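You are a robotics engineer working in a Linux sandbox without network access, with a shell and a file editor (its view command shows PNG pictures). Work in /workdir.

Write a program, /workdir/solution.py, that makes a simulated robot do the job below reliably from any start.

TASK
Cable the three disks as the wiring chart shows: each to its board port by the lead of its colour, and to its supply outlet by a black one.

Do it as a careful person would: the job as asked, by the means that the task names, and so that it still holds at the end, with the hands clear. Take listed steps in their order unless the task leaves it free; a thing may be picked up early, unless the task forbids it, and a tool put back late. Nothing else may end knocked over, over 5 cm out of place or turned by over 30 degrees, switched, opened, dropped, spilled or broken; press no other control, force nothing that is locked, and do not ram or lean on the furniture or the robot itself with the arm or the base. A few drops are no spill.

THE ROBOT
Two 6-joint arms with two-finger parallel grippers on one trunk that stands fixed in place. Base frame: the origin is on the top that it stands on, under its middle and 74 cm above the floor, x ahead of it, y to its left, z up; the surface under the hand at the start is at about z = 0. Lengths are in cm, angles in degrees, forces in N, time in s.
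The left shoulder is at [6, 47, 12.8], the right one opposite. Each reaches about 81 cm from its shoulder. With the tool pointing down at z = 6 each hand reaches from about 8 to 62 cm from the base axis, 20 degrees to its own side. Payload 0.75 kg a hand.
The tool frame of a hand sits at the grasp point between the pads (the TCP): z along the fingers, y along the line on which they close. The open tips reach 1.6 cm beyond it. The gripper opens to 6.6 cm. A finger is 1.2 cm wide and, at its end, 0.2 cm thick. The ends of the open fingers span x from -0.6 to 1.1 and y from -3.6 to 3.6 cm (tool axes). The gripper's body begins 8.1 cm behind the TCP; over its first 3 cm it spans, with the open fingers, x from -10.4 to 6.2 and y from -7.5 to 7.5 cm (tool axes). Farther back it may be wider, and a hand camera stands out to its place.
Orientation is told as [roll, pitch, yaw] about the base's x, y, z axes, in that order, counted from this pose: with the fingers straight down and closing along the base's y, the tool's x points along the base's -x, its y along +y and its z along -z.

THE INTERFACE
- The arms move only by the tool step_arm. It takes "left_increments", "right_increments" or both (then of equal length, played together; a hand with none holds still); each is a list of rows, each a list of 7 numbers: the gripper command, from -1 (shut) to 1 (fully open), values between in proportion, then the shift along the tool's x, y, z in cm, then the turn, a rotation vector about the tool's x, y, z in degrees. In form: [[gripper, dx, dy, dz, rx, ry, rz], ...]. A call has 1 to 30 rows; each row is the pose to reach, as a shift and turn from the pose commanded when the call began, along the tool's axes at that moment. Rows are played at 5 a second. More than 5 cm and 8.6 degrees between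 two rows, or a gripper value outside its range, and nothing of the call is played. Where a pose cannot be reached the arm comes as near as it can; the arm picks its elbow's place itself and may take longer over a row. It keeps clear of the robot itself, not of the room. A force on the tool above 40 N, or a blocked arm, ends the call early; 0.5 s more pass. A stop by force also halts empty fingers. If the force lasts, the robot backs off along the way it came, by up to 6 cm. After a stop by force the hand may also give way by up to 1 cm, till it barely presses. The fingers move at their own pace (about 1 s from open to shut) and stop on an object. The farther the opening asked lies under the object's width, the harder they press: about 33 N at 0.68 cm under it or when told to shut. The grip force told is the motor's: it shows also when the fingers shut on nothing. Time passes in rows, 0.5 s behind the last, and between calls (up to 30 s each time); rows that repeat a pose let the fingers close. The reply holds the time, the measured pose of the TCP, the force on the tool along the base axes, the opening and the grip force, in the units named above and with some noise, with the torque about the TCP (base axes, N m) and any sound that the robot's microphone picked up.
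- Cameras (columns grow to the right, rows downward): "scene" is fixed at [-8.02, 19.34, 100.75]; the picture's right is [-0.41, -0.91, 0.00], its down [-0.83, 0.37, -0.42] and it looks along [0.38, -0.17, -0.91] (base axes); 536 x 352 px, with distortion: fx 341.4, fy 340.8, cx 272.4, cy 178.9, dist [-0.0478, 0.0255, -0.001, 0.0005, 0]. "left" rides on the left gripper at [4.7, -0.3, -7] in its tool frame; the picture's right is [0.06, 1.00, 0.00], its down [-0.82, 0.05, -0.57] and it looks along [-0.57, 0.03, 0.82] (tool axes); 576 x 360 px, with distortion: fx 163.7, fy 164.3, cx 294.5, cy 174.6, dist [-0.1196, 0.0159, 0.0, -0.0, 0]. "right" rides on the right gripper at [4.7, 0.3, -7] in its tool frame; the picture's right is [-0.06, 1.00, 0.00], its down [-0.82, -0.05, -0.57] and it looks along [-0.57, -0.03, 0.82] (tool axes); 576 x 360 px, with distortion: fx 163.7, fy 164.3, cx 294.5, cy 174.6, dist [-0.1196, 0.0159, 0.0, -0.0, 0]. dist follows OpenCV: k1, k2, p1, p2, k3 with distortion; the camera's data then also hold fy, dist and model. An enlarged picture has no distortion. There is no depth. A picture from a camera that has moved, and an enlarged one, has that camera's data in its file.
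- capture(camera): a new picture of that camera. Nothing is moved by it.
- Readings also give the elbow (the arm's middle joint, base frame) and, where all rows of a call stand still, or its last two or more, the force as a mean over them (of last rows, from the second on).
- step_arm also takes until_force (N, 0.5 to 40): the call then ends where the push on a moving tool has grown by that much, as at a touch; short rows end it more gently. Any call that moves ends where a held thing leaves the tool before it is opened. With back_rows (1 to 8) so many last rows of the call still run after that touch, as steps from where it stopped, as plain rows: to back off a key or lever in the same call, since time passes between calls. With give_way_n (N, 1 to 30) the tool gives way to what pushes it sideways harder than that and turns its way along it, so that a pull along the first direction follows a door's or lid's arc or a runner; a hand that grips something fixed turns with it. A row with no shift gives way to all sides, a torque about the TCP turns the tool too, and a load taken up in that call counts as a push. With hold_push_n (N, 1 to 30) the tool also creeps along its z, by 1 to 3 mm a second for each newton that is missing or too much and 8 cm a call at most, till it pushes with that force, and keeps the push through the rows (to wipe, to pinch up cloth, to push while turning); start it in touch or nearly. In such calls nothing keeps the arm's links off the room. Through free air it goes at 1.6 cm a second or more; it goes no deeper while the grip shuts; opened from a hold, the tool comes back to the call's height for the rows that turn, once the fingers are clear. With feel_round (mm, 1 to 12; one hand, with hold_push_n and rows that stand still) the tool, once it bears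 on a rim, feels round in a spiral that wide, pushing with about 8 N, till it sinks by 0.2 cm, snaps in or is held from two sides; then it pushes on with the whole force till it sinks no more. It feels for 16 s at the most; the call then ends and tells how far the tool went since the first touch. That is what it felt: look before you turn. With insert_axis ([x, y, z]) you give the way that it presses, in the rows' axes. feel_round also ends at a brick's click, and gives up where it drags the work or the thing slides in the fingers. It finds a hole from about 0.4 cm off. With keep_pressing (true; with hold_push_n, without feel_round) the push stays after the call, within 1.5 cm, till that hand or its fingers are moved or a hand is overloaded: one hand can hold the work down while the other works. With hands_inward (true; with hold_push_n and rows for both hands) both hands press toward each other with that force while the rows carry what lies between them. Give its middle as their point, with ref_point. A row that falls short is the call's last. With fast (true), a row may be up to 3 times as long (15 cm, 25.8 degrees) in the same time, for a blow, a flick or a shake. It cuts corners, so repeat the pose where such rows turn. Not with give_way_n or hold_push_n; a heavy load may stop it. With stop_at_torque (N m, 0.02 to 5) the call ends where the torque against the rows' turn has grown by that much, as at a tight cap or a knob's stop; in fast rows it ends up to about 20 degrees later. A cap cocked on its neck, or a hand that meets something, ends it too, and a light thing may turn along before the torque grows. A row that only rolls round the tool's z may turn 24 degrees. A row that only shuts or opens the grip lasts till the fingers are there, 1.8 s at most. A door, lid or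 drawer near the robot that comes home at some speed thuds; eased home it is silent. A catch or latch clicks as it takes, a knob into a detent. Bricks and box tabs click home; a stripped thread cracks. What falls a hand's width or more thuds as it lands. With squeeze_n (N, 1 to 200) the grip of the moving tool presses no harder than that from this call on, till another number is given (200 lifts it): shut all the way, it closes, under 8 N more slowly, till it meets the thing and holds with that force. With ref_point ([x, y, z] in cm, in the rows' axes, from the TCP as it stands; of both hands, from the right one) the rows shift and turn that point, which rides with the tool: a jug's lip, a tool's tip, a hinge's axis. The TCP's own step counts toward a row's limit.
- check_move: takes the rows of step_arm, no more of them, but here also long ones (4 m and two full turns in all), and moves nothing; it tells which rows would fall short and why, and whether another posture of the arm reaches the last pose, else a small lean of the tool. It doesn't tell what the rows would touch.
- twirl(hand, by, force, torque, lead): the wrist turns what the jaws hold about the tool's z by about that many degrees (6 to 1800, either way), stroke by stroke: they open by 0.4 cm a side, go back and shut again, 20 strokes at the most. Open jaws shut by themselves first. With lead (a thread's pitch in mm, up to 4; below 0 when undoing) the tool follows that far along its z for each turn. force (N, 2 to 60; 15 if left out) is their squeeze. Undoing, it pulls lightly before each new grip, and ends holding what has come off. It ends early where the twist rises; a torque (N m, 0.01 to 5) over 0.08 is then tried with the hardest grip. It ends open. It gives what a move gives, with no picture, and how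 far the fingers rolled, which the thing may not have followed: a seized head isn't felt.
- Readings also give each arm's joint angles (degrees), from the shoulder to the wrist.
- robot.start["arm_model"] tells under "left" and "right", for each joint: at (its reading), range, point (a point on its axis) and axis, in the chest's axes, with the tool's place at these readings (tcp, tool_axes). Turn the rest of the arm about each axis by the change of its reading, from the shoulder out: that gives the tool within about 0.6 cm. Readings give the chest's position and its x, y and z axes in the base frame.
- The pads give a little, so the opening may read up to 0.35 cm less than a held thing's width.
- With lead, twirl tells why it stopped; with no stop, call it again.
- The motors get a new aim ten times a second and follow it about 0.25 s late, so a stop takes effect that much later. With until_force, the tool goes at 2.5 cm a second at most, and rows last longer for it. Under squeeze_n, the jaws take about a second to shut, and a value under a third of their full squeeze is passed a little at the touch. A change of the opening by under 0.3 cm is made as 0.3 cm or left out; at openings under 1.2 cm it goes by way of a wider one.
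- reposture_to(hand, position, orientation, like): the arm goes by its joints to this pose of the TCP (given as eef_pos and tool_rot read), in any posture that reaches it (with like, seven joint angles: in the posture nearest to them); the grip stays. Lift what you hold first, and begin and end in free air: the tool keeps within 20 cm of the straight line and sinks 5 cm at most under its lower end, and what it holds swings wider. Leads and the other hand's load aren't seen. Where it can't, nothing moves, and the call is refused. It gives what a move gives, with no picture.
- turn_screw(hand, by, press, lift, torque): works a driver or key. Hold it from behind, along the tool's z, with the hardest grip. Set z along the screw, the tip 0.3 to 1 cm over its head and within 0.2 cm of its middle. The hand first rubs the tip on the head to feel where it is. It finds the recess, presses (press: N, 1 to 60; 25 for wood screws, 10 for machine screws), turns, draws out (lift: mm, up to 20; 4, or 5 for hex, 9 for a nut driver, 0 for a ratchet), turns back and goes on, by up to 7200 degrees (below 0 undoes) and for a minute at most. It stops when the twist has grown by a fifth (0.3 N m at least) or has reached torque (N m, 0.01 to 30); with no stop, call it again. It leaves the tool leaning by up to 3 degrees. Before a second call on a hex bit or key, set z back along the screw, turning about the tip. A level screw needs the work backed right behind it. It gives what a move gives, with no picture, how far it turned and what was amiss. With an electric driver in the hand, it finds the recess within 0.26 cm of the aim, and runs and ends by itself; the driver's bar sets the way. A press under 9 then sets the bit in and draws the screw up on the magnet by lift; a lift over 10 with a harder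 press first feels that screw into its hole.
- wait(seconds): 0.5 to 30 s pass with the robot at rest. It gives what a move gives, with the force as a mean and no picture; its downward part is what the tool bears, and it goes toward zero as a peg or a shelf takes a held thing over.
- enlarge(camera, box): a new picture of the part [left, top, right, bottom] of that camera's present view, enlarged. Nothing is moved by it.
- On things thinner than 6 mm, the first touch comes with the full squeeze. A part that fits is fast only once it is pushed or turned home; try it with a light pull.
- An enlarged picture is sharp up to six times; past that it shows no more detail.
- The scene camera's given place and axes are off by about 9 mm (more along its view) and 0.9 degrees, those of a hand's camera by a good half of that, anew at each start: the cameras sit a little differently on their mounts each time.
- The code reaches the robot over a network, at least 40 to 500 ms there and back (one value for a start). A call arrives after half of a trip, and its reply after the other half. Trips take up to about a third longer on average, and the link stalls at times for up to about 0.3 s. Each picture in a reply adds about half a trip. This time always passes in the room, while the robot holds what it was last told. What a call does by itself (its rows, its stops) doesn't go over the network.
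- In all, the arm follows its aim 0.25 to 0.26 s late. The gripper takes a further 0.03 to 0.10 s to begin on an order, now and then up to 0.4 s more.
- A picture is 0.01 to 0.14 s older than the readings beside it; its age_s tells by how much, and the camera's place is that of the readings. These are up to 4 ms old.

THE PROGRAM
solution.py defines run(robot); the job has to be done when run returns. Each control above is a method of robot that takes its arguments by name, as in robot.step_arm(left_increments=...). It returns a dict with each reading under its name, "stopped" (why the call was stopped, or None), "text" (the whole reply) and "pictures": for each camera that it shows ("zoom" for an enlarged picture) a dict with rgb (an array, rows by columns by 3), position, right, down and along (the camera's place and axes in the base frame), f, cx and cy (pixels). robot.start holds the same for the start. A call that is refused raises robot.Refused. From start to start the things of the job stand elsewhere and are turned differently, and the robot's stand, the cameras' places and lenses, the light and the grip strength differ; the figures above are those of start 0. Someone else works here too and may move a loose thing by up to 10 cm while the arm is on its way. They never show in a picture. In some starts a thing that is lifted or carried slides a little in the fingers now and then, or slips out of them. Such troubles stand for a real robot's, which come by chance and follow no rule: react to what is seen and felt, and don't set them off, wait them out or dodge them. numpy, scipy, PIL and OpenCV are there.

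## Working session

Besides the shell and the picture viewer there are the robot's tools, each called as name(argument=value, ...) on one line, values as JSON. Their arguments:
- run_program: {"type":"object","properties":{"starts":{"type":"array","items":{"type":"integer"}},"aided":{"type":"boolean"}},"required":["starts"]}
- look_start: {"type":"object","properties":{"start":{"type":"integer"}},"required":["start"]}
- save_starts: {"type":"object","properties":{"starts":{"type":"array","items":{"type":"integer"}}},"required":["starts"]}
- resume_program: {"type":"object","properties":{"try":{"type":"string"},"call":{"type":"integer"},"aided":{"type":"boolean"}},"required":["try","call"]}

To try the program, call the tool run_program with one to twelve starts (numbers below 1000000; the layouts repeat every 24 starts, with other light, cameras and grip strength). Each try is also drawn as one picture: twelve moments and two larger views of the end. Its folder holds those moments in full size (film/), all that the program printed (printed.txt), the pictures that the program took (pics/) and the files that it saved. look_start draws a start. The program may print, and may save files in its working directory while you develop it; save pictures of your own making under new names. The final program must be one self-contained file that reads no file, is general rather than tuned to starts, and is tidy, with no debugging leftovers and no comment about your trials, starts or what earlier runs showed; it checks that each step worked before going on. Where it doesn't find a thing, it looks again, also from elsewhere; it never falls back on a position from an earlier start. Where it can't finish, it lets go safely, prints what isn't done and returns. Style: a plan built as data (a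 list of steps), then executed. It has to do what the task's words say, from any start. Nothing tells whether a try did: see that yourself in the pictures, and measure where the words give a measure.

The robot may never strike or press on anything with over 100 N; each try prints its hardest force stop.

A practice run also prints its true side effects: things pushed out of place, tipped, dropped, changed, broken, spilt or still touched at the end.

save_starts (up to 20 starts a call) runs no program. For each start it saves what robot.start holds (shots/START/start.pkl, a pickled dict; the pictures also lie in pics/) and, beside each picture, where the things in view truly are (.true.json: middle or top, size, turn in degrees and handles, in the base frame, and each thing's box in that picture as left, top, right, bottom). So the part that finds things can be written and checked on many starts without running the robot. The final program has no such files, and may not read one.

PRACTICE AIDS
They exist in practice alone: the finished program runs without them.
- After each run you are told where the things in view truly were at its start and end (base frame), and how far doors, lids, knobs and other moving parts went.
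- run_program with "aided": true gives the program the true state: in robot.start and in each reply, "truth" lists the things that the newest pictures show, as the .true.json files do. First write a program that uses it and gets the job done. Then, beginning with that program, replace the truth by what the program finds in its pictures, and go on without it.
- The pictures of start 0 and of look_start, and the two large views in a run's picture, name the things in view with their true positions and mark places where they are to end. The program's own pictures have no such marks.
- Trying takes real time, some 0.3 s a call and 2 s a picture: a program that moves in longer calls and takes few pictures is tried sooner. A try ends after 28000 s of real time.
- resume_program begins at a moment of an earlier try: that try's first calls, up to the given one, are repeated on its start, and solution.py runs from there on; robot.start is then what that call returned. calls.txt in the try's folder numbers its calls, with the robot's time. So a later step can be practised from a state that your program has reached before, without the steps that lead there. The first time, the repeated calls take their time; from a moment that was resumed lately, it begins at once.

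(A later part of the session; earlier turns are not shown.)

```bash
cd /workdir && cat src/45_chart.py src/50_arm.py src/55_room.py
```

```text
# ---------------------------------------------------------------- the wiring chart

# The chart's frame lies on the table under the middle of the card's lower edge, with x to the back.
# On the card, x runs to the right from there and y downward.
CARD = pose((0, 0, 6.95), pointing(0, 60 * DEG) @ rot_z(-90 * DEG))
STAND = (0, 17, -21.3, 21.3, 0, 7)
SHEET = (-21.2, 21.2, -30.4, 0, 0, 3)
GREEN_FIELD = (-20.0, -1.3, -9.2, -1.25)
FIELDS = [GREEN_FIELD, (1.3, 20.0, -9.2, -1.25)] + [(x - 4.65, x + 4.65, -25.9, -20.2) for x in (-12.7, 0, 12.7)]
DATA_LINES, POWER_LINES = (-14.85, -2.15, 10.55), (-10.6, 2.1, 14.8)
PORT_LINES, OUTLET_LINES = (-17.45, -12.8, -8.1), (5.5, 11.5, 17.5)
LINES_FROM, LINES_TO = -19.3, -9.5
INKS = {"paper": (1, 1, 1), "black": (0.25, 0.25, 0.25), "red": (0.9, 0.35, 0.3),
        "yellow": (1, 0.88, 0.35), "blue": (0.35, 0.55, 0.9)}


def chart_shape():
    shape = Shape()
    for field in FIELDS:
        corners = apply(CARD, level_rectangle(*field, 0))
        for a, b in outline(list(corners)):
            shape.add([(a, b)], tuple(a + b - corners.mean(0)))
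    return shape


CHART = chart_shape()


def find_chart(picture, yaw):
    """The chart's pose, or None. It is sought round each patch of the green of its board field."""
    _, _, stats, centres = cv2.connectedComponentsWithStats(colour_masks(picture)["green"].astype(np.uint8))
    field = apply(CARD, np.mean(level_rectangle(*GREEN_FIELD, 0), 0))
    spread, fits = np.array([1.5, 1.5, 0.3, 0.5 * DEG, 1 * DEG, 5 * DEG]), [(None, 0.55)]
    for centre in centres[1:][stats[1:, cv2.CC_STAT_AREA] > 600]:
        for turn in range(-30, 31, 5):
            guess = pose(picture.on_level(centre, field[2]), rot_z(yaw + turn * DEG)) @ pose(-field)
            fits.append(fit_shape(CHART, [(picture, picture.camera)], guess, spread, (16, 12, 8, 5, 3, 2, 2)))
    return max(fits, key=lambda fit: fit[1])[0]


def read_chart(picture, chart):
    """For each disk its lead's colour, its board port and its supply outlet; None if that isn't clear."""
    step, size = 0.1, (400, round((LINES_TO - LINES_FROM) / 0.1))
    flat, _ = picture.flat(picture.rgb, chart @ CARD @ pose((0, (LINES_FROM + LINES_TO) / 2, 0)), size, step)
    tint = flat / np.maximum(cv2.morphologyEx(cv2.blur(flat, (3, 3)), cv2.MORPH_CLOSE, disc(9)), 1.0)
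    label = np.argmin([np.linalg.norm(tint - value, axis=2) for value in INKS.values()], axis=0)
    inks = {name: cv2.dilate(np.uint8(label == k), disc(3)) for k, name in enumerate(INKS)}

    def joined(colour, start, end):
        """How completely a line runs down from start, across, and down again to end."""
        a, b = (round(x / step + size[0] / 2) for x in (start, end))
        ink = inks[colour]
        return max(min(ink[:row, a].mean(), ink[row, min(a, b):max(a, b) + 1].mean(), ink[row:, b].mean())
                   for row in range(4, size[1] - 4, 2))

    orders = list(itertools.permutations(range(3)))
    data = max((min(map(joined, colours, DATA_LINES, np.take(PORT_LINES, order))), colours, order)
               for colours in itertools.permutations(("red", "yellow", "blue")) for order in orders)
    power = max((min(map(joined, ["black"] * 3, POWER_LINES, np.take(OUTLET_LINES, order))), order) for order in orders)
    if min(data[0], power[0]) < 0.8:
        return None
    return {disk + 1: (data[1][disk], data[2][disk] + 1, power[1][disk] + 1) for disk in range(3)}


# ---------------------------------------------------------------- the arms

OPEN, TIP = 6.6, 1.6
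FINGERS = pose((0.3, 0, 0.1))  # the hand's frame, on the fingers' middle line, in the tool frame
SIGHT = rot_y(-8 * DEG)[:, 2]  # the camera's line of sight past the fingers, in the tool's axes
# By how much the command must lead a joint that falls or rises, for friction and weight.
LEAD_FALLING = np.array([-0.12, -1.5, -0.6, -0.4, -0.35, -0.1]) * DEG
LEAD_RISING = np.array([0.12, -0.2, -0.2, 0.1, 0.3, 0.1]) * DEG
JOINT_MARGIN = np.array([4, 4, 22, 4, 4, 4]) * DEG


def camera_pose(data):
    return pose(data["position"], Rotation.from_matrix(
        np.column_stack([data["right"], data["down"], data["along"]])).as_matrix())


def finger_corners(opening, side):
    """The corners of a fingertip's outline as its camera sees it, from outside to inside."""
    y = opening / 2
    return [(1.02, side * (y + 1.57), TIP - 3), (0.52, side * y, TIP),
            (-0.52, side * y, TIP), (-2.0, side * (y + 0.41), TIP - 4)]


def finger_shape(opening):
    shape = Shape()
    for side in (1, -1):
        corners = finger_corners(opening, side)
        for edge, outside in zip(outline(corners), ((3, 0, 5), (0, 0, 5), (-2, 0, 0))):
            shape.add([edge], outside)
    return shape


class Arm:
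    """One arm: what it was told, what it reads, and where its fingers and its camera truly are.

    The true joint angles are the readings plus offsets; bend leads from the tool frame that they
    give to the hand's frame at the fingers; mount is the camera's pose in the hand's frame."""

    def __init__(self, side, start):
        self.side, self.lens = side, start["pictures"][side]
        shoulder = np.add(start["chest position"], start["arm_model"][side]["point"][1])
        self.chain = Chain(shoulder, 1 if side == "right" else -1)
        self.offsets, self.bend = np.zeros(6), FINGERS
        self.read(start)
        self.given_mount = inverse(self.reading) @ camera_pose(self.lens)
        self.mount = inverse(FINGERS) @ self.given_mount
        self.opening, self.load = OPEN, np.zeros(3)
        self.take_command_from_reading()

    def read(self, reply):
        def value(name):
            return np.array(reply[f"{self.side}_{name}"], float)

        turn = Rotation.from_euler("xyz", value("tool_rot"), degrees=True).as_matrix()
        self.reading = pose(value("eef_pos"), turn @ pointing(0, 0))
        self.joints = np.delete(value("joint angles"), 2) * DEG
        self.width, self.force = float(value("gripper_width")), value("contact_force")

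    def nearest_to_joints(self, tool):
        return min(self.chain.solve(tool) or [self.joints], key=lambda q: np.abs(q - self.joints).sum())

    def take_command_from_reading(self):
        self.command, self.told, self.lead = self.reading, self.nearest_to_joints(self.reading), np.zeros(6)

    def truly(self, reading, joints):
        """The hand's pose for a reading of the tool's pose and of the joints."""
        return reading @ inverse(self.chain.tool(joints)) @ self.hand_at(joints + self.offsets)

    def hand_at(self, angles):
        return self.chain.tool(angles) @ self.bend

    @property
    def hand(self):
        return self.truly(self.reading, self.joints)

    @property
    def aim(self):
        """The true joint angles that the present command stands for."""
        return self.told + self.offsets

    def postures(self, hand, near=None, slack=1.0):
        """The joint angles within range that put the hand at this pose, nearest first."""
        near = self.aim if near is None else near
        low, high = JOINT_LOW + JOINT_MARGIN * slack, JOINT_HIGH - 4 * DEG * slack
        found = [q for q in self.chain.solve(hand @ inverse(self.bend))
                 if (q - self.offsets > low).all() and (q - self.offsets < high).all()]
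        return sorted(found, key=lambda q: np.abs(q - near).sum())

    def track(self, hands, start=None, slack=1.0):
        """Joint angles along straight lines through these poses, or None if the arm can't follow."""
        path = [self.aim if start is None else start]
        for goal in hands:
            origin = self.hand_at(path[-1])
            distance, angle = gap(origin, goal)
            count = math.ceil(max(distance / 1.5, angle / (5 * DEG), 1))
            for k in range(1, count + 1):
                found = self.postures(between(origin, goal, k / count), path[-1], slack)
                if not found or np.abs(found[0] - path[-1]).max() > 35 * DEG:
                    return None
                path.append(found[0])

    def rows(self, path):
        """Rows of step_arm for a path of true joint angles, and the state after each of them."""
        told, lead, rows, states = self.told, self.lead, [], []
        for angles in path:
            lead = np.clip(lead + 3 * (angles - self.offsets - told), LEAD_FALLING, LEAD_RISING)
            told = angles - self.offsets
            command = self.chain.tool(told + lead)
            step = difference(self.command, command)
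            rows.append([self.opening / OPEN * 2 - 1, *step[:3].tolist(), *(step[3:] / DEG).tolist()])
            states.append((told, lead, command))
        return rows, states

    def watching(self, target, azimuth, pitch, distance):
        """The hand's pose in which its camera looks past the fingers at a target."""
        R = pointing(azimuth, pitch)
        return pose(target - R @ (self.mount[:3, 3] + distance * SIGHT), R)

    def frame(self, points):
        """The box round these points in the camera's own picture."""
        lens = self.lens
        local = apply(inverse(self.hand @ self.mount), points)
        xy = local[:, :2] / np.maximum(local[:, 2:], 1.0)
        r2 = np.minimum((xy ** 2).sum(1, keepdims=True), 6)
        pixels = xy * (1 + lens["dist"][0] * r2 + lens["dist"][1] * r2 ** 2) * lens["f"] + (lens["cx"], lens["cy"])
        size = np.array(lens["rgb"].shape[1::-1], float)
        low, high = np.clip(pixels.min(0), 0, size), np.clip(pixels.max(0), 0, size)
        half = size * max(((high - low) / size).max(), 1 / 6) / 2
        middle = np.clip((low + high) / 2, half, size - half)
        return np.r_[middle - half, middle + half].tolist()

    def cover_fingers(self, picture):
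        for side in (1, -1):
            corners = picture.pixels(apply(inverse(self.mount), finger_corners(self.width, side)))
            inner = corners[3] + unit(corners[3] - corners[2]) * 1500
            polygon = np.vstack([corners[0] + (side * 1500, 0), corners, inner, inner + (side * 1500, 0)])
            polygon = polygon.round().astype(np.int32)
            cv2.fillPoly(picture.covered, [polygon], 1)
            cv2.polylines(picture.covered, [polygon], True, 1, 5)

    def find_mount(self, pictures):
        """Tie the camera to the open fingers, from like pictures of them against unlike grounds."""
        first = pictures[0]
        rgb = np.max([picture.rgb for picture in pictures], axis=0)
        picture = Picture({"rgb": rgb, "f": first.f, "cx": first.centre[0], "cy": first.centre[1]}, self.given_mount)
        shape, best = finger_shape(self.width), (-1.0, None)
        for depth in np.arange(-2.0, 2.01, 0.2):
            place = pose((0, 0, depth)) @ inverse(self.given_mount) @ FINGERS
            slide, score = best_slide(shape, picture, place, 96)
            if score > best[0]:
                best = (score, shifted(place, (*(slide * apply(place, (0, 0, TIP))[2] / picture.f), 0)))
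        spread = np.array([1, 1, 1, 0.02 * DEG, 0.02 * DEG, 0.02 * DEG])
        place, _ = fit_shape(shape, [(picture, np.eye(4))], best[1], spread, (12, 8, 6))
        spread[3:] = 0.4 * DEG
        place, share = fit_shape(shape, [(picture, np.eye(4))], place, spread, (4, 3, 2))
        if share < 0.6:
            raise Trouble(f"the {self.side} camera doesn't show its fingers clearly")
        self.mount = inverse(place)


def calibrate(arms, sightings, tray):
    """Fit the arms' offsets and the tray's pose to sightings of the tray; returns that pose.

    A sighting holds the arm, its reading, its joint readings and the tray's pose in its camera."""
    spread = np.r_[[0.6, 0.3, 0.5, 1, 1, 1], [0.15] * 3, [0.3] * 3] * np.r_[[2 * DEG] * 6, [1] * 3, [DEG] * 3]
    middle = pose((0, 0, 4))

    def adopt(x):
        for arm, part in zip(arms, x[4:].reshape(2, 12) * spread):
            arm.offsets, arm.bend = part[:6], FINGERS @ motion(part[6:])
        return pose((tray[0, 3] + x[0], tray[1, 3] + x[1], x[2]), rot_z(x[3] * DEG + yaw_of(tray)))

    def residuals(x):
        place = adopt(x) @ middle
        errors = np.array([difference(place, arm.truly(reading, joints) @ arm.mount @ seen @ middle)
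                           for arm, reading, joints, seen in sightings]) / np.r_[[0.15] * 3, [0.35 * DEG] * 3]
        return np.r_[(errors / (1 + errors ** 2 / 9) ** 0.25).ravel(), x[2] / 0.2, x[4:]]

    return adopt(least_squares(residuals, np.zeros(28), max_nfev=8).x)


# ---------------------------------------------------------------- free space

# Boxes that the arms keep out of: in the tray's frame, and in the base frame while that is unknown.
ON_TRAY = [PLATE[:5] + (BOARD[5],), HEAT_SINK, SUPPLY, (8.1, 9.7, -14.3, 14.3, 0, 12.0)]
BEHIND_TRAY = [(14.5, 60, -35, 28, 0, 14), (19, 60, -35, 28, 0, 24), (24, 60, -35, 28, 0, 36)]
WIRING = [(-5, 12, -16, 16, 0, 21)]
UNKNOWN = [(12, 80, -45, 25, 0, 13), (45, 80, -45, 25, 0, 24), (50, 80, -45, 25, 0, 36)]
POLE = (np.zeros(3), np.array([-25.0, 0, 60]), 4.5)
TABLE_EDGE = -5.0


def hand_spheres(opening):
    """Spheres (x, y, z, radius) in the tool's axes that together stand for the hand."""
    y = opening / 2
    half = [(x, y + out, z, r) for width, out, z, r in (
        (0.4, 0.1, 1.4, 0.2), (0.9, 0.4, -0.2, 0.4), (1.4, 0.8, -2.2, 0.7), (2.0, 1.3, -4.8, 1.0))
        for x in (-width, width)]
    half += [(x, y, z, 0.8) for y in (1.4, 4.2, 6.9) for x, z in ((-1.6, -7.9), (1.6, -7.9), (-2.4, -9.3), (2.4, -9.3))]
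    half += [(-10.9, 1.1, -11.0, 1.1), (-7.8, 1.1, -12.2, 1.4), (-10.4, 1.1, -13.4, 1.3), (0, 1, -13, 4), (0, 1, -18, 4)]
    return np.array(half + [(x, -y, z, r) for x, y, z, r in half] + [(5.1, 0, -8.1, 1.1)])


def spheres(arm, angles, opening=None):
    """The centres of the spheres that stand for an arm, for rows of joint angles, and their radii."""
    elbow, wrist, tcp, R = arm.chain.links(angles)
    hand = np.vstack([hand_spheres(max(arm.width, arm.opening) if opening is None else opening), (*arm.load, 0.3)])
    t = np.linspace(0.2, 1, 5)[:, None]
    centres = [tcp[:, None] + apply(arm.bend, hand[:, :3]) @ R.transpose(0, 2, 1),
               elbow[:, None] + t * (wrist - elbow)[:, None],
               arm.chain.shoulder + t * (elbow - arm.chain.shoulder)[:, None]]
    return np.concatenate(centres, 1), np.r_[hand[:, 3], [4.2] * 10]


def box_distances(boxes, points):
    boxes = np.asarray(boxes, float)
    beyond = np.maximum(boxes[:, 0::2] - points[..., None, :], points[..., None, :] - boxes[:, 1::2])
    return (np.linalg.norm(np.maximum(beyond, 0), axis=-1) + np.minimum(beyond.max(-1), 0)).min(-1)


class Room:
    """Tells how far the arms are from the furniture and from each other, and finds ways for them."""

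    def __init__(self, arms):
        self.arms, self.tray, self.chart, self.wired, self.lead = arms, None, None, False, None
        self.feet = [(x - 9, x + 9, y - 9, y + 9, 0, 2) for x, y, _ in (arm.chain.shoulder for arm in arms)]
        self.random = np.random.default_rng(0)

    def distances(self, points, wiring=False):
        """From points to the nearest thing that stands on the table."""
        foot, top, radius = POLE
        along = np.clip((points - foot) @ unit(top - foot), 0, None)
        pole = np.linalg.norm(points - foot - along[..., None] * unit(top - foot), axis=-1) - radius
        things = [(np.eye(4), self.feet + UNKNOWN * (self.tray is None))]
        if self.tray is not None:
            things.append((self.tray, ON_TRAY + WIRING * (wiring and self.wired) + BEHIND_TRAY * (self.chart is None)))
        if self.chart is not None:
            things += [(self.chart, [STAND]), (self.chart @ CARD, [SHEET])]
        return np.min([pole] + [box_distances(boxes, apply(inverse(place), points)) for place, boxes in things], axis=0)

    def backdrop(self, eye, point):
        """By how much the line of sight misses dark things beyond a point."""
        ray = unit(point - eye)
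        line = point + np.linspace(0.1, 1, 10)[:, None] * ray * point[2] / max(-ray[2], point[2] / 60)
        feet = np.array([arm.chain.shoulder for arm in self.arms]) * (1, 1, 0.5)
        return min(self.distances(line).min(), np.linalg.norm(line[:, None] - feet, axis=2).min() - 12,
                   line[-1, 0] - TABLE_EDGE + line[-1, 2])

    def clearance(self, paths, wiring=False, opening=None):
        """The least gap to the table and the things on it at each row of paths, a dict of rows of
        joint angles for the arms that move."""
        bodies = [spheres(arm, np.atleast_2d(rows), opening) for arm, rows in paths.items()]
        return np.min([(np.minimum(self.distances(centres, wiring), centres[..., 2]) - radii).min(1)
                       for centres, radii in bodies], axis=0)

    def apart(self, paths):
        """The least gap between the arms at each row of paths."""
        (a, ra), (b, rb) = (spheres(arm, np.atleast_2d(paths.get(arm, arm.aim))) for arm in self.arms)
        square = (a * a).sum(2)[:, :, None] + (b * b).sum(2)[:, None] - 2 * a @ b.transpose(0, 2, 1)
        return (np.sqrt(np.maximum(square, 0)) - ra[:, None] - rb).min((1, 2))

    def margins(self, paths):
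        """By how much the arms are clear of things, each other and the wiring, and the lead in hand is at ease."""
        clear = self.clearance(paths) - 2.5
        return np.array([clear, self.apart(paths) - 3.5, self.clearance(paths, True) if self.wired else clear,
                         self.lead.slack(paths) if self.lead else clear])

    def way(self, goals):
        """Corners of a free way to goals, a dict of joint angles; None if there is none."""
        arms = list(goals)
        start, end = np.concatenate([arm.aim for arm in arms]), np.concatenate([goals[arm] for arm in arms])
        low, high = (np.concatenate([limit + arm.offsets for arm in arms])
                     for limit in (JOINT_LOW + JOINT_MARGIN, JOINT_HIGH - 4 * DEG))
        weights = np.tile([45, 45, 35, 14, 20, 10], len(arms))

        def split(rows):
            return dict(zip(arms, np.split(rows, len(arms), axis=1)))

        def length(corners):
            return np.linalg.norm(np.diff(corners, axis=0) * weights, axis=1)

        def free(corners):
            marks = np.r_[0, np.cumsum(length(corners))]
            for spacing in (12.0, 1.5):
                at = np.linspace(0, marks[-1], int(marks[-1] / spacing) + 3)[1:-1]
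                rows = np.column_stack([np.interp(at, marks, column) for column in corners.T])
                needed = np.minimum(np.minimum(ends[:, :1] + at * 0.08, ends[:, 1:] + (marks[-1] - at) * 0.08) - 0.3, 0)
                if (self.margins(split(rows)) < needed).any():
                    return False
            return True

        ends = self.margins(split(np.array([start, end])))
        for spread, count in ((0, 0), (6, 1), (12, 1), (20, 1), (10, 2), (20, 2), (30, 3)):
            shares = np.sort(self.random.uniform(0, 1, (120 if count else 1, count, 1)), axis=1)
            vias = start + shares * (end - start)
            vias = np.clip(vias + self.random.normal(0, spread, vias.shape) / weights, low, high)
            for corners in sorted((np.vstack([start, via, end]) for via in vias), key=lambda c: length(c).sum()):
                if free(corners):
                    return split(corners)
        return None
```

```bash
cd /workdir && cat src/60_body.py src/65_survey.py src/70_lead.py
```

```text
# ---------------------------------------------------------------- moving and looking

def cube(centre, half):
    return np.asarray(centre, float) + np.array(list(itertools.product((-1, 1), repeat=3))) * half


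def timed(paths, speed):
    """Rows along paths, a dict of corners in joint angles, that start and end gently."""
    count = len(next(iter(paths.values())))
    at = np.linspace(0, count - 1, max(60, 3 * count))

    def rows_at(marks):
        return {arm: np.column_stack([np.interp(marks, np.arange(count), column) for column in np.transpose(corners)])
                for arm, corners in paths.items()}

    cost = np.full(len(at) - 1, 1e-6)
    for arm, rows in rows_at(at).items():
        _, _, tcp, R = arm.chain.links(rows)
        turn = np.linalg.norm(np.diff(R, axis=0), axis=(1, 2)) / math.sqrt(2)
        cost = np.max([cost, np.linalg.norm(np.diff(tcp, axis=0), axis=1) / speed, turn / (6.5 * DEG),
                       np.abs(np.diff(rows, axis=0)).max(1) / (9 * DEG)], axis=0)
    total = np.r_[0, np.cumsum(cost)]
    t = np.linspace(0, 1, math.ceil(total[-1] * 1.4) + 1)[1:]
    return rows_at(np.interp((t - 0.4 * np.sin(2 * math.pi * t) / (2 * math.pi)) * total[-1], total, at))


class Body:
    """Both arms, with the moves and looks that the job is made of."""

    def __init__(self, robot):
        self.robot = robot
        self.left, self.right = self.arms = [Arm(side, robot.start) for side in ("left", "right")]
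        self.room, self.sightings, self.plugs = Room(self.arms), [], []

    def other(self, arm):
        return self.right if arm is self.left else self.left

    def read(self, reply):
        for arm in self.arms:
            arm.read(reply)
        return reply

    def synchronise(self, arm):
        """Give the arm a known command: the pose in which it is."""
        reading = arm.reading
        turn = Rotation.from_matrix(reading[:3, :3] @ pointing(0, 0)).as_euler("xyz", degrees=True)
        arm.take_command_from_reading()
        self.read(self.robot.reposture_to(hand=arm.side, position=reading[:3, 3].tolist(), orientation=turn.tolist()))

    def play(self, paths, hold=0, **options):
        """Play rows of true joint angles. Raises Trouble if the robot stops on the way."""
        paths = {arm: np.vstack([rows] + [rows[-1]] * hold) for arm, rows in paths.items()}
        for first in range(0, len(next(iter(paths.values()))), 30):
            parts = {arm: arm.rows(rows[first:first + 30]) for arm, rows in paths.items()}
            reply = self.read(self.robot.step_arm(
                **{f"{arm.side}_increments": rows for arm, (rows, _) in parts.items()}, **options))
            for arm, (_, states) in parts.items():
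                arm.told, arm.lead, arm.command = states[-1]
            if reply["stopped"]:
                for arm in paths:
                    arm.take_command_from_reading()
                raise Trouble(f"the arm stopped: {reply['stopped']}")
        for arm in paths:
            if np.abs(arm.joints - arm.told).max() > 20 * DEG:
                arm.told, arm.lead = arm.nearest_to_joints(arm.command), np.zeros(6)
        return reply

    def travel(self, *choices):
        """Take arms round whatever is in the way to the first of these goals that they can get to.

        A goal is a dict of joint angles."""
        for goals in choices:
            corners = self.room.way(goals)
            if corners is not None:
                self.play(timed(corners, 2.5 if any(arm.opening == 0 for arm in goals) else 3.2), hold=1)
                return goals
        raise Trouble("there is no free way for the arm")

    def glide(self, arm, *hands, speed=2.5):
        """Move the hand on straight lines through these poses."""
        path = arm.track(hands, slack=0.3)
        if path is None:
            raise Trouble(f"the {arm.side} arm can't reach")
        return self.play(timed({arm: path}, speed), hold=1)

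    def nudge(self, arm, goal, speed=1.2):
        """Move the hand by what it lacks to this pose."""
        return self.glide(arm, goal @ inverse(arm.hand) @ arm.hand_at(arm.aim), speed=speed)

    def grip(self, arm, opening, **options):
        arm.opening = float(np.clip(opening, 0, OPEN))
        row = [arm.opening / OPEN * 2 - 1] + [0.0] * 6
        self.read(self.robot.step_arm(**{f"{arm.side}_increments": [row] * 3}, **options))

    def wait(self, seconds):
        self.read(self.robot.wait(seconds=seconds))

    def look(self, arm, points=None, box=None):
        """An enlarged picture of these points, with the fingers and the other arm marked as covering."""
        data = self.robot.enlarge(camera=arm.side, box=box or arm.frame(points))["pictures"]["zoom"]
        arm.reading = camera_pose(data) @ inverse(arm.given_mount)
        picture = Picture(data, arm.hand @ arm.mount)
        arm.cover_fingers(picture)
        other = self.other(arm)
        centres, radii = spheres(other, (other.joints + other.offsets)[None])
        for local, radius in zip(apply(inverse(picture.camera), centres[0]), radii):
            if local[2] > max(radius + 1, 0.3 * np.linalg.norm(local)):
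                size = (radius + 0.4) * picture.f * np.linalg.norm(local) / local[2] ** 2
                cv2.circle(picture.covered, picture.pixels(local).round().astype(int).tolist(), round(size), 1, -1)
        return picture

    def free_posture(self, arm, hands, margin):
        """The joint angles for the first of these poses that is in reach and in free space."""
        for hand in hands:
            for angles in arm.postures(hand):
                if self.room.margins({arm: angles[None]}).min() > margin:
                    return angles
        return None


# ---------------------------------------------------------------- getting to know the place

FINGER_BOX = [186, 66, 402, 201]
REST = np.array([12, -22, 105, 0, 88, 12]) * DEG


def rest(body, *arms):
    body.travel({arm: REST + arm.offsets for arm in arms})


def outward(arm):
    """The azimuth from the middle of the table to the arm's own side."""
    return -arm.chain.sign * 90 * DEG


def watch(body, arm, target, azimuth, pitch, distance):
    """Bring the camera to about this view of a target. Tells whether there is such a view."""
    hands = (arm.watching(target, azimuth + turn * DEG, pitch + tilt * DEG, distance * stretch)
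             for stretch in (1, 1.2, 0.85, 1.45) for tilt in (0, -12, 12, -25, 25)
             for turn in (0, -20, 20, -45, 45, -75, 75))
    angles = body.free_posture(arm, hands, 1.0)
    if angles is not None:
        body.travel({arm: angles})
    return angles is not None


def sight_tray(body, arm, picture):
    """Find the tray in a picture and use that to correct the arm's model. Tells whether it did."""
    room, share = body.room, 0.0
    if any(sighting[0] is arm for sighting in body.sightings):
        slide, _ = best_slide(TRAY, picture, inverse(picture.camera) @ room.tray, 32)
        turn = pose(rotation=rot(np.array([-slide[1], slide[0], 0]) / picture.f))
        tray, share = fit_shape(TRAY, [(picture, picture.camera)], picture.camera @ turn @ inverse(picture.camera) @ room.tray,
                                np.array([1, 1, 1, 2 * DEG, 2 * DEG, 2 * DEG]), (9, 7, 5, 4, 3, 2, 2))
    if share < 0.55:
        tray, share = find_tray(picture, picture.on_level(picture.size / 2, 4)[:2])
    if share < 0.55:
        return False
    body.sightings.append((arm, arm.reading, arm.joints, inverse(picture.camera) @ tray))
    room.tray = calibrate(body.arms, body.sightings, tray if room.tray is None else room.tray)
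    return True


def tray_points(tray):
    return apply(tray, cube((0, 0, 6), (12, 17, 6)))


def locate_tray(body):
    """Look for the tray from above, in one place after another."""
    for arm, x, y in ((body.right, 28, -8), (body.left, 28, 4), (body.right, 28, -24), (body.left, 28, 18),
                      (body.right, 16, -14), (body.left, 16, 8), (body.right, 40, -14)):
        if watch(body, arm, (x, y, 0), 0, 0, 40):
            if sight_tray(body, arm, body.look(arm, cube((x, y, 0), (13, 34, 0)))):
                return
            rest(body, arm)
    raise Trouble("the tray is nowhere to be seen")


def learn_arm(body, arm):
    """Look at the tray and at the fingers in several postures, and correct the arm's model by that."""
    side, fingers, seen = -arm.chain.sign, [], 0
    rest(body, body.other(arm))
    for target, azimuth, pitch, distance in (
            ((-3, 0, 3), -20 * side, 12, 32), ((-2, 2 * side, 4), -55 * side, 28, 28), ((0, 1 * side, 4), 90 * side, -32, 32),
            ((1, 4 * side, 5), -8 * side, 42, 25), ((-2, 0, 4), 50 * side, -10, 30)):
        tray = body.room.tray
        if watch(body, arm, apply(tray, target), yaw_of(tray) + azimuth * DEG, pitch * DEG, distance):
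            seen += sight_tray(body, arm, body.look(arm, tray_points(tray)))
            fingers.append(body.look(arm, box=FINGER_BOX))
    if seen < 2:
        raise Trouble(f"the {arm.side} camera doesn't find the tray")
    arm.find_mount(fingers)
    body.room.tray = calibrate(body.arms, body.sightings, body.room.tray)


def study_chart(body):
    """Find the chart behind the tray and return the wiring that it shows."""
    room = body.room
    for arm, y, azimuth, pitch, distance in ((body.right, -5, 5, 48, 40), (body.left, 0, -10, 48, 40),
                                             (body.right, -12, 0, 60, 34), (body.left, 6, -20, 60, 34),
                                             (body.right, 4, 20, 36, 34), (body.left, -8, -30, 36, 34)):
        rest(body, body.other(arm))
        card = (room.tray @ pose((21, y, 0)) if room.chart is None else room.chart) @ CARD
        if watch(body, arm, apply(card, (0, -14, 0)), yaw_of(room.tray) + azimuth * DEG, pitch * DEG, distance):
            picture = body.look(arm, apply(card, cube((0, -14, 0), (30 if room.chart is None else 21, 13, 0))))
            chart = find_chart(picture, yaw_of(room.tray))
            if chart is not None:
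                room.chart, wiring = chart, read_chart(picture, chart)
                if wiring:
                    return wiring
    raise Trouble("the wiring chart can't be read")


def scan(body, arm, centre, turn=0):
    """Look at a part of the table and note the plugs that lie there."""
    if not watch(body, arm, centre, outward(arm) + turn * DEG, -12 * DEG, 36):
        return
    picture = body.look(arm, cube(centre, (16, 13, 0)))

    def free(point):
        sight = np.linspace(point, picture.camera[:3, 3], 30)
        return point[0] > TABLE_EDGE and body.room.distances(sight).min() > 0

    for plug in plugs_on_table(picture, ("red", "yellow", "blue", "black"), centre, (40, 34), free):
        same = [old for old in body.plugs if np.linalg.norm(middle_of(old.place) - middle_of(plug.place)) < 1.5]
        if plug.score > max([0.42] + [old.score for old in same]):
            body.plugs = [old for old in body.plugs if not any(old is other for other in same)] + [plug]


def scan_table(body, wanted=None, turn=0):
    """Look round the tray for plugs: everywhere, or till one of the wanted colour is found."""
    body.plugs = []
    for arm in body.arms if wanted != "black" else body.arms[::-1]:
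        rest(body, body.other(arm))
        for x, y in ((-18, 14), (-2, 28), (22, 25)):
            scan(body, arm, apply(body.room.tray, (x, -arm.chain.sign * y, 0)) * (1, 1, 0), turn)
        if any(plug.colour == wanted for plug in body.plugs):
            return


# ---------------------------------------------------------------- leads

CABLE = 28.0  # from the back of one plug to the back of the other
STUB = 3.0  # how far a cable runs on straight from a plug or from the fingers
CLAMPED = 4.5  # from the back of a plug to where its cable is clamped
PAST_THE_HAND = unit((1, 0, -1))  # a cable that leaves a hand this way winds round it


def seat(x, y, top):
    """The pose in the tray's frame of a plug that is home in the socket with its mouth here."""
    return pose((x, y, top - NOSE), pointing(0, 0))


class End:
    """One end of a lead.

    Its state is lying, hanging, seated, held (so that it can be put in), lifted (held otherwise) or
    clamped (held by the cable). place is the plug's pose in the hand of the arm that has it, if any."""

    def __init__(self, name, colour, kind, socket):
        self.name, self.colour, self.kind, self.socket = name, colour, kind, socket
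        self.become("lying")

    def become(self, state, arm=None, place=None):
        self.state, self.arm, self.place = state, arm, place
        if arm is not None:
            arm.load = apply(place, (0, 0, -1))

    @property
    def plug(self):
        return self.place if self.arm is None else self.arm.hand @ self.place

    @property
    def used(self):
        """The length of cable between the plug and the anchor."""
        return STUB + CLAMPED * (self.state == "clamped")

    def anchor(self, paths):
        """The point from which the cable runs free, at each row of paths."""
        point = apply(self.place, (0, 0, -LENGTH - self.used))
        if self.arm is None:
            return point[None]
        _, _, tcp, R = self.arm.chain.links(np.atleast_2d(paths.get(self.arm, self.arm.aim)))
        return tcp + R @ apply(self.arm.bend, point)


class Lead:
    """A lead, with its end for the disk first."""

    def __init__(self, room, *ends):
        self.room, self.ends, self.colour = room, ends, ends[0].colour

    def other(self, end):
        return self.ends[end is self.ends[0]]

    def slack(self, paths):
        """How far the lead is, at each row of paths, from being taut, caught or wound round a hand."""
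        margins = [np.full(len(next(iter(paths.values()))), 9.0)]
        fixed = [end for end in self.ends if end.arm or end.state == "seated"]
        if len(fixed) == 2:
            a, b = (end.anchor(paths) for end in fixed)
            span = np.linalg.norm(b - a, axis=1)
            margins.append(CABLE - 1 - fixed[0].used - fixed[1].used - span)
            for end, away in zip(fixed, (b - a, a - b)):
                if end.arm in paths:
                    R = end.arm.chain.links(paths[end.arm])[3]
                    margins.append(12 * (0.55 - (R @ PAST_THE_HAND * away).sum(1) / span))
        elif fixed and fixed[0].arm:
            a = fixed[0].anchor(paths)
            b = a - UP * (CABLE + LENGTH - fixed[0].used)
            if fixed[0].arm in paths:
                margins += [self.room.distances(np.maximum(b, (-99, -99, 5)), True) - 4, b[:, 2] - 3]
        else:
            return margins[0]
        line = a[:, None] + np.linspace(0, 1, 12)[:, None] * (b - a)[:, None]
        for arm in set(paths) - {end.arm for end in fixed}:
            centres, radii = spheres(arm, paths[arm])
            margins.append((np.linalg.norm(centres[:, None] - line[:, :, None], axis=3) - radii).min((1, 2)) - 2)
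        return np.min(np.broadcast_arrays(*margins), axis=0)


def leads_for(room, wiring):
    """The six leads for wiring, which tells each disk's colour, board port and supply outlet."""
    leads = []
    for disk, (colour, port, outlet) in wiring.items():
        y = DISK_Y[disk - 1]
        leads.append(Lead(room, End(f"the data socket of disk {disk}", colour, DATA, seat(DISK_X, y + 1.8, 11.99)),
                          End(f"board port {port}", colour, DATA, seat(0, PORT_Y[port - 1], 2.65))))
        leads.append(Lead(room, End(f"the power socket of disk {disk}", "black", WIDE, seat(DISK_X, y - 1.4, 11.99)),
                          End(f"supply outlet {outlet}", "black", THICK, seat(-2.05, OUTLET_Y[outlet - 1], 7.96))))
    return leads
```

```bash
cd /workdir && cat src/75_taking.py src/80_plugging.py src/90_plan.py
```

```text
# ---------------------------------------------------------------- taking hold of a lead

SLANT = 50 * DEG  # between the fingers and a plug that they hold
HELD_SPREAD = (0.3, 0.2, 0.3, 3 * DEG, 4 * DEG, 2 * DEG)
CLOSE_SPREAD = (0.25, 0.5, 0.5, 5 * DEG, 3 * DEG, 3 * DEG)
HALF_TURN = pose(rotation=rot_z(math.pi))


def gripping(slant=SLANT, depth=0.25, turned=False):
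    """The hand's pose in the frame of a plug, with the pads on its narrow sides."""
    R = rot_y(-slant) @ rot_z(math.pi * turned)
    return pose(np.array([-depth, 0, -NOSE - 1.15]) - R[:, 2] * TIP, R)


def upright(middle, azimuth):
    """The pose of a plug with its nose down, for a hand that points toward the azimuth."""
    return pose(middle, pointing(azimuth, 0)) @ inverse(MIDDLE)


def backed(hand, distance):
    return hand @ pose((0, 0, -distance))


def raised(T, height):
    return shifted(T, UP * height)


def around(place, half):
    return apply(place @ MIDDLE, cube((0, 0, 0), half))


def best_first(options):
    """What follows the merit in each option, by falling merit."""
    return [option[1] for option in sorted(options, key=lambda option: -option[0])]


def straight_to(arm, hand, start):
    """Joint angles along a straight line from the pose start to the pose hand, or None."""
    paths = (arm.track([start], angles) for angles in arm.postures(hand))
    return next((path[::-1] for path in paths if path is not None), None)


def ease(angles):
    """0 for postures well away from a straight elbow and a straight wrist, below 0 near them."""
    angles = np.atleast_2d(angles) / DEG
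    return min(angles[:, 2].min() - 45, 0) / 8 + min(np.abs(angles[:, 4]).min() - 20, 0) / 10


def check_hold(body, end):
    """See that the plug is in the fingers, and where."""
    arm = end.arm
    if end.state != "clamped" and abs(arm.width - end.kind.width + 0.12) > 0.3:
        raise Trouble(f"the {arm.side} hand has no good hold of the plug")
    picture = body.look(arm, around(end.plug, (0.6, 1.9, 2.1)))
    place, share = refit_plug(picture, end.colour, end.kind, end.plug, HELD_SPREAD, 0.8)
    note("hold", arm.width, share, difference(end.plug, place) / U6)
    if share < 0.4:
        raise Trouble(f"the plug isn't where the {arm.side} hand should have it")
    end.become(end.state, arm, inverse(arm.hand) @ place)


def close_in(body, arm, end, place, grip, spread):
    """Bring the open fingers to a plug, looking again on the way, and shut them. Returns its pose."""
    path = straight_to(arm, place @ grip, backed(place @ grip, 7))
    if path is None:
        raise Trouble(f"the {arm.side} arm can't reach the plug")
    body.travel({arm: path[0]})
    for distance, error in ((2.0, 1.5), (0.0, 0.5)):
        picture = body.look(arm, around(place, (0.6, 1.8 + error, 1.8 + error)))
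        new, share = refit_plug(picture, end.colour, end.kind, place, spread, error)
        note("close in", share, difference(place, new) / U6)
        place = new
        if share < 0.4:
            raise Trouble("the plug isn't where it was")
        body.nudge(arm, backed(place @ grip, distance))
    note("at grasp", difference(place @ grip, arm.hand) / U6)
    body.grip(arm, 0)
    return place


def withdraw(body, arm, opening):
    """Open the fingers and draw the hand back."""
    body.grip(arm, opening)
    arm.load, hand = np.zeros(3), arm.hand_at(arm.aim)
    body.glide(arm, backed(hand, 3), raised(backed(hand, 6), 3), speed=2.0)


def lift(body, end):
    """Raise a plug, nose up if that can be, till the other end is off the table."""
    arm, plug = end.arm, end.arm.hand_at(end.arm.aim) @ end.place
    inward = unit((arm.chain.shoulder - plug[:3, 3]) * (1, 1, 0))
    for shift, tilt in itertools.product((0, 8, 16), (50, 25, 0)):
        high = pose(plug[:3, 3] * (1, 1, 0) + inward * shift + UP * (CABLE + 14), plug[:3, :3] @ rot_y(tilt * DEG))
        hands = [T @ inverse(end.place) for T in (raised(plug, 9), high)]
        path = arm.track(hands)
        if path is not None and body.room.clearance({arm: path[6:]}).min() > 1:
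            return body.glide(arm, *hands, speed=2.0)
    raise Trouble(f"the {arm.side} arm can't lift the lead")


def pick(body, lead, end, arm, plug, grip, state):
    """Pick a plug off the table, and lift it till the other one hangs."""
    rest(body, body.other(arm))
    nearest = sorted((other for other in body.plugs if other.colour == plug.colour),
                     key=lambda other: gap(other.place, plug.place)[0])
    body.plugs = [other for other in body.plugs if not any(other is near for near in nearest[:2])]
    arm.opening = end.kind.width + 1.4
    place = close_in(body, arm, end, plug.place, grip, LYING_SPREAD)
    end.become(state, arm, inverse(arm.hand) @ place)
    lead.other(end).become("hanging")
    check_hold(body, end)
    lift(body, end)


def meeting_places(body, end):
    """Joint angles, best first, in which a hand holds its plug nose up so that the other one hangs
    before the other hand, each with the pose that this plug should then have."""
    room, holder, taker, found = body.room, end.arm, body.other(end.arm), []
    for x, y, z, turn in itertools.product((-17, -21, -25), (0, 6, 12, 18, -8), (11, 17), (0, -20, 20, -40, 40)):
        point = np.array([apply(room.tray, (x, 0, 0))[0], holder.chain.sign * y, z])
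        azimuth = outward(holder) + turn * DEG
        top = pose(point + UP * (CABLE + LENGTH + 3) - heading(azimuth) * 4.4, pointing(azimuth, -150 * DEG))
        holds = holder.postures(top @ inverse(end.place))
        takes = [taker.postures(upright(point, azimuth + k * DEG) @ gripping()) for k in (-25, 0, 25)]
        if holds and all(takes):
            takes = np.array([postures[0] for postures in takes])
            margin = min(room.clearance({taker: takes}, True).min(), room.distances(point) - 4,
                         room.apart({holder: holds[0], taker: takes}).min() - 3)
            backdrop = room.backdrop(point + UP - heading(azimuth) * 0.6, point) if end.colour == "black" else 9
            merit = ease(takes) + ease(holds[0]) + min(margin, 4) + min(backdrop, 9) / 3
            found.append((merit - abs(turn) / 40 - abs(y - 6) / 30 - z / 15, (holds[0], upright(point, azimuth))))
    return best_first(found)


def hang(body, lead, end):
    """Hold one end up so that the other hangs still before the other hand."""
    meetings = meeting_places(body, end)[:5]
    rest(body, body.other(end.arm))
    reached = body.travel(*({end.arm: angles} for angles, _ in meetings))[end.arm]
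    lead.other(end).become("hanging", None, next(place for angles, place in meetings if angles is reached))
    note("meeting", middle_of(lead.other(end).place), yaw_of(lead.other(end).place) / DEG, reached / DEG)
    body.wait(2)


def find_hanging(body, end, arm):
    """Find a plug that hangs, from views with plain table behind it. Its x then points to the arm."""
    room, middle, azimuth = body.room, middle_of(end.place), yaw_of(end.place) + math.pi
    views, pictures, best = [], [], (0.0, None)
    for turn, pitch in itertools.product(range(-60, 61, 20), (12, 25, 38)):
        hand = arm.watching(middle, azimuth + turn * DEG, pitch * DEG, 23)
        angles, eye = body.free_posture(arm, [hand], 0.0), (hand @ arm.mount)[:3, 3]
        if angles is not None:
            backdrop = room.backdrop(eye, middle) if end.colour == "black" else 9
            views.append((min(backdrop, 9) - abs(turn) / 20 + pitch / 15, (angles, unit(eye - middle))))
    for angles, direction in best_first(views):
        if len(pictures) == 5 or best[0] > 0.4:
            break
        if all(direction @ unit(picture.camera[:3, 3] - middle) < math.cos(24 * DEG) for picture in pictures):
            body.travel({arm: angles})
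            pictures.append(body.look(arm, cube(middle, 4.5)))
            for earlier in pictures[-3:-1]:
                found = hanging_plug([earlier, pictures[-1]], end.colour, end.kind, middle, 6.0)
                note("hanging", found[0], middle_of(found[1]) - middle, found[1][:3, 2], wrap(yaw_of(found[1]) - azimuth, math.pi) / DEG)
                best = max(best, found, key=lambda fit: fit[0])
    if best[0] < 0.3:
        raise Trouble("the hanging plug is nowhere to be seen")
    return best[1] @ HALF_TURN if best[1][:3, 0] @ heading(azimuth) > 0 else best[1]


def find_in_reach(body, lead, end, arm, grip):
    """Hang a plug before a hand and find it; if it faces an awkward way, turn it."""
    holder = lead.other(end).arm
    hang(body, lead, lead.other(end))
    for _ in range(3):
        place = find_hanging(body, end, arm)
        path = straight_to(arm, place @ grip, backed(place @ grip, 7))
        if path is not None and body.room.clearance({arm: path}).min() > 1.5 and ease(path) > -1.6:
            return place
        turn = np.clip(wrap(yaw_of(end.place) - yaw_of(place)), -50 * DEG, 50 * DEG)
        about = pose(middle_of(end.place), rot_z(turn)) @ pose(-middle_of(place))
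        rest(body, arm)
        body.glide(holder, about @ holder.hand_at(holder.aim), speed=1.5)
        body.wait(3)
    raise Trouble(f"the {arm.side} arm can't get at the hanging plug")


def take(body, lead, end, arm):
    """Take a plug that hangs from the other hand by the whole lead."""
    place = find_in_reach(body, lead, end, arm, gripping())
    arm.opening = end.kind.width + 2.6
    place = close_in(body, arm, end, place, gripping(), CLOSE_SPREAD)
    end.become("held", arm, inverse(arm.hand) @ place)
    check_hold(body, end)


def clamp(body, lead, end, arm):
    """Take the cable just above a plug that hangs from the other hand."""
    R = rot_y(-72 * DEG)
    grip = pose(np.array([0, 0, -LENGTH - CLAMPED]) - R[:, 2] * 0.4, R)
    place = find_in_reach(body, lead, end, arm, grip)
    arm.opening = 4.0
    place = close_in(body, arm, end, place, grip, CLOSE_SPREAD)
    end.become("clamped", arm, inverse(arm.hand) @ place)
    check_hold(body, end)


def pass_over(body, lead, end, arm):
    """Take a plug that hangs just below the other hand's fingers, which then let go."""
    room, giver, found = body.room, end.arm, []
    start = apply(inverse(room.tray), lead.other(end).plug[:3, 3])
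    for x, y, z, turn in itertools.product((-2, -6, -10, -14), (0, -5, 5, -10, 10), (18, 22, 26), (0, -20, 20, -40, 40)):
        plug = upright(apply(room.tray, (x, start[1] + y, z)), -outward(arm) + turn * DEG)
        gives, takes = giver.postures(plug @ HALF_TURN @ inverse(end.place)), arm.postures(plug @ gripping())
        if gives and takes:
            margin = min(room.clearance({giver: gives[0], arm: takes[0]}, True)[0] + 1, lead.slack({giver: gives[0][None]})[0])
            backdrop = room.backdrop((plug @ gripping() @ arm.mount)[:3, 3], middle_of(plug))
            merit = ease(gives[0]) + ease(takes[0]) + 2 * min(margin, 1.5) + min(backdrop, 5) / 3
            found.append((merit, {giver: gives[0]}))
    body.travel(*best_first(found)[:5])
    check_hold(body, end)
    arm.opening = end.kind.width + 2.6
    place = close_in(body, arm, end, end.plug @ HALF_TURN, gripping(), CLOSE_SPREAD)
    if abs(arm.width - end.kind.width + 0.12) > 0.3:
        withdraw(body, arm, 4.0)
        raise Trouble(f"the {arm.side} hand has missed the plug")
    end.become("held", arm, inverse(arm.hand) @ place)
    withdraw(body, giver, 3.0)
    rest(body, giver)


def let_go(body, lead, end, arm):
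    """Bring a plug under the other hand, and leave it to hang from that."""
    keeper, found = lead.other(end), []
    for (holding, plug), turn, pitch in itertools.product(meeting_places(body, keeper)[:3], (0, -30, 30), (50, 20, -20, -40)):
        hand = pose(middle_of(plug) + UP * 10, pointing(yaw_of(plug) + (turn + 180 * (pitch > 0)) * DEG, pitch * DEG))
        for angles in arm.postures(hand)[:1]:
            goals = {keeper.arm: holding, arm: angles}
            margin = body.room.margins({key: value[None] for key, value in goals.items()}).min()
            found.append((min(margin, 0) - (hand @ end.place)[2, 2], goals))
    body.travel(*best_first(found)[:6])
    end.become("hanging")
    withdraw(body, arm, OPEN)


# ---------------------------------------------------------------- plugging in

PUSH = 30  # newtons
HOME = 0.17  # a plug that stands out of its socket by more than this isn't home


def way_in(room, arm, end, place):
    """Joint angles from above a socket down to where a plug at this place in the hand is home, or None."""
    hand = room.tray @ end.socket @ inverse(place)
    path = straight_to(arm, hand, raised(hand, NOSE + 5))
    return path if path is not None and room.clearance({arm: path[-1]}, opening=3.0)[0] > 0.1 else None


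def waiting_postures(room, lead, end, arm, path):
    """Joint angles, best first, in which a hand keeps its end of a lead close by while the other
    arm goes along path."""
    waiter, anchor, found = end.arm, lead.other(end).anchor({arm: path[-1]})[0], []
    for x, y, z, turn in itertools.product((0, -5, -10), (10, 13, 16, 19), (0, 5, 10), (0, 35, 70)):
        point = anchor + room.tray[:3, :3] @ (x, -waiter.chain.sign * y, z)
        plug = pose(point - UP * (LENGTH + end.used), pointing(waiter.chain.sign * (90 - turn) * DEG, 0))
        for angles in waiter.postures(plug @ inverse(end.place))[:1]:
            paths = {arm: path[[0, -1]], waiter: np.array([angles] * 2)}
            margin = min(room.apart(paths).min() - 3, room.clearance({waiter: angles}, True)[0] - 1, lead.slack(paths).min())
            if margin > -1:
                found.append((2 * min(margin, 1.5) + ease(angles) - np.abs(angles - waiter.aim).sum() / 2, angles))
    return best_first(found)


def sight_socket(body, arm, end, plug):
    """The pose that a plug would have when home, as the hand's camera tells it."""
    tray = body.room.tray
    picture = body.look(arm, apply(tray @ end.socket, cube((-3, 0, 0), (3, 9, 4))))
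    picture.cover(around(plug, (0.6, end.kind.width / 2 + 0.1, 1.6)))
    seen, share = fit_shape(TRAY, [(picture, picture.camera)], tray, np.array([0.3] * 3 + [0.6 * DEG] * 3),
                            (9, 7, 5, 4, 3, 2, 2))
    note("socket", share, difference(tray @ end.socket, seen @ end.socket) / U6)
    if share < 0.35:
        raise Trouble(f"{end.name} can't be seen")
    return seen @ end.socket


def press(body, arm, socket, **options):
    """Push along the socket's axis."""
    body.read(body.robot.step_arm(**{f"{arm.side}_increments": [[-1, 0, 0, 0, 0, 0, 0]] * 10}, hold_push_n=PUSH,
                                  insert_axis=(socket[:3, 2] @ arm.command[:3, :3]).tolist(), **options))
    arm.take_command_from_reading()


def standing_out(body, arm, end, plug, socket):
    """By how much a plug stands out of its socket; infinite if it isn't seen there."""
    picture = body.look(arm, around(socket, (0.6, 2.6, 2.9)))
    place, share = fit_plug(end.kind, [picture], plug, HELD_SPREAD)
    picture.cover(around(place, (0.5, end.kind.width / 2, 1.0)))
    tray, seen = fit_shape(TRAY, [(picture, picture.camera)], socket @ inverse(end.socket), np.array([0.2] * 3 + [0.05 * DEG] * 3), (10, 7, 5, 3, 2))
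    d = difference(tray @ end.socket, place)
    picture.e['place'] = place; picture.e['tray'] = tray
    note("stands out", share, seen, d / U6)
    return -d[2]


def plug_in(body, lead, end, arm):
    """Put a plug into its socket and let go; the other hand follows if it has the other end."""
    room, other = body.room, lead.other(end)
    path = way_in(room, arm, end, end.place)
    if path is None:
        raise Trouble(f"the {arm.side} arm can't reach {end.name}")
    if other.arm:
        body.travel(*({arm: path[0], other.arm: angles} for angles in waiting_postures(room, lead, other, arm, path)[:5]))
    else:
        body.travel({arm: path[0]})
    socket = room.tray @ end.socket
    for _ in range(3):
        body.nudge(arm, raised(socket, NOSE + 1.2) @ inverse(end.place))
        check_hold(body, end)
        socket = sight_socket(body, arm, end, end.plug)
        for height in (0.5, 0.3, 0.3):
            body.nudge(arm, raised(socket, NOSE + height) @ inverse(end.place))
            note("err", difference(socket, end.plug) / U6)
            if np.linalg.norm(difference(socket, end.plug)[:2]) < 0.1:
                break
        press(body, arm, socket, feel_round=4)
        note("pressed", difference(socket, end.plug) / U6)
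        if standing_out(body, arm, end, end.plug, socket) < HOME:
            break
        body.glide(arm, raised(arm.hand_at(arm.aim), 1.5), speed=1.0)
    else:
        raise Trouble(f"the plug doesn't go into {end.name}")
    end.become("seated", None, socket)
    withdraw(body, arm, end.kind.width + 0.6)
    room.wired = True
    rest(body, arm)


# ---------------------------------------------------------------- the plan

Step = collections.namedtuple("Step", "action end arm details", defaults=((),))
TABLE_GRIPS = ((50, False), (58, False), (68, False), (90, False), (90, True), (112, True), (130, True))


def ways_to_pick(body, lead):
    """The steps that pick up one of the plugs seen, each with its cost."""
    for plug, arm, (slant, turned) in itertools.product(body.plugs, body.arms, TABLE_GRIPS):
        grip = gripping(slant * DEG, plug.kind.thickness / 2 - 0.07 - 0.52 * abs(math.cos(slant * DEG)), turned)
        ends = [end for end in lead.ends if (end.colour, end.kind) == (plug.colour, plug.kind)]
        path = straight_to(arm, plug.place @ grip, backed(plug.place @ grip, 7)) if ends else None
        if path is not None:
            centres, radii = spheres(arm, path, plug.kind.width + 1.4)
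            margin = (body.room.distances(centres, True) - radii).min()
            if margin > 0.5 and (centres[..., 2] - radii).min() > -0.4:
                cost = slant / 40 - ease(path) - min(margin, 3) / 2 - 3 * min(plug.score, 0.6)
                for end in ends:
                    usable = not turned and slant < 70 and way_in(body.room, arm, end, inverse(grip)) is not None
                    yield cost, Step(pick, end, arm, (plug, grip, "held" if usable else "lifted"))


def plan_lead(body, lead):
    """The cheapest list of steps that gets both ends of a lead from where they are into their sockets."""
    paths = {(arm, end): way_in(body.room, arm, end, inverse(gripping())) for arm in body.arms for end in lead.ends}

    def moves(states):
        """Each step that can come next, with its cost and the new states of the ends that it changes."""
        free = [arm for arm in body.arms if all(arm is not holder for _, holder in states.values())]
        if all(state == "lying" for state, _ in states.values()):
            for cost, step in ways_to_pick(body, lead):
                yield cost, step, {step.end: (step.details[2], step.arm), lead.other(step.end): ("hanging", None)}
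        for end, (state, arm) in states.items():
            other, keeper = states[lead.other(end)]
            for taker in free:
                if state == "hanging":
                    yield 2, Step(take, end, taker), {end: ("held", taker)}
                    yield 2, Step(clamp, end, taker), {end: ("clamped", taker)}
                if state == "clamped":
                    yield 4, Step(pass_over, end, taker), {end: ("held", taker)}
            if arm and other in ("held", "lifted"):
                yield 3, Step(let_go, end, arm), {end: ("hanging", None)}
            if state == "held" and other in ("held", "clamped", "seated") and paths[arm, end] is not None:
                cost = 1 - 3 * ease(paths[arm, end]) + 3 * (other != "seated" and end is lead.ends[1])
                yield cost, Step(plug_in, end, arm), {end: ("seated", None)}

    open_plans, visited = [(0.0, {end: (end.state, end.arm) for end in lead.ends}, [])], []
    while open_plans:
        open_plans.sort(key=lambda plan: -plan[0])
        total, states, steps = open_plans.pop()
        if all(state == "seated" for state, _ in states.values()):
            return steps
        if states not in visited:
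            visited.append(states)
            open_plans += [(total + cost, {**states, **changes}, steps + [step]) for cost, step, changes in moves(states)]
    raise Trouble(f"there is no way to fit the {lead.colour} lead")
```

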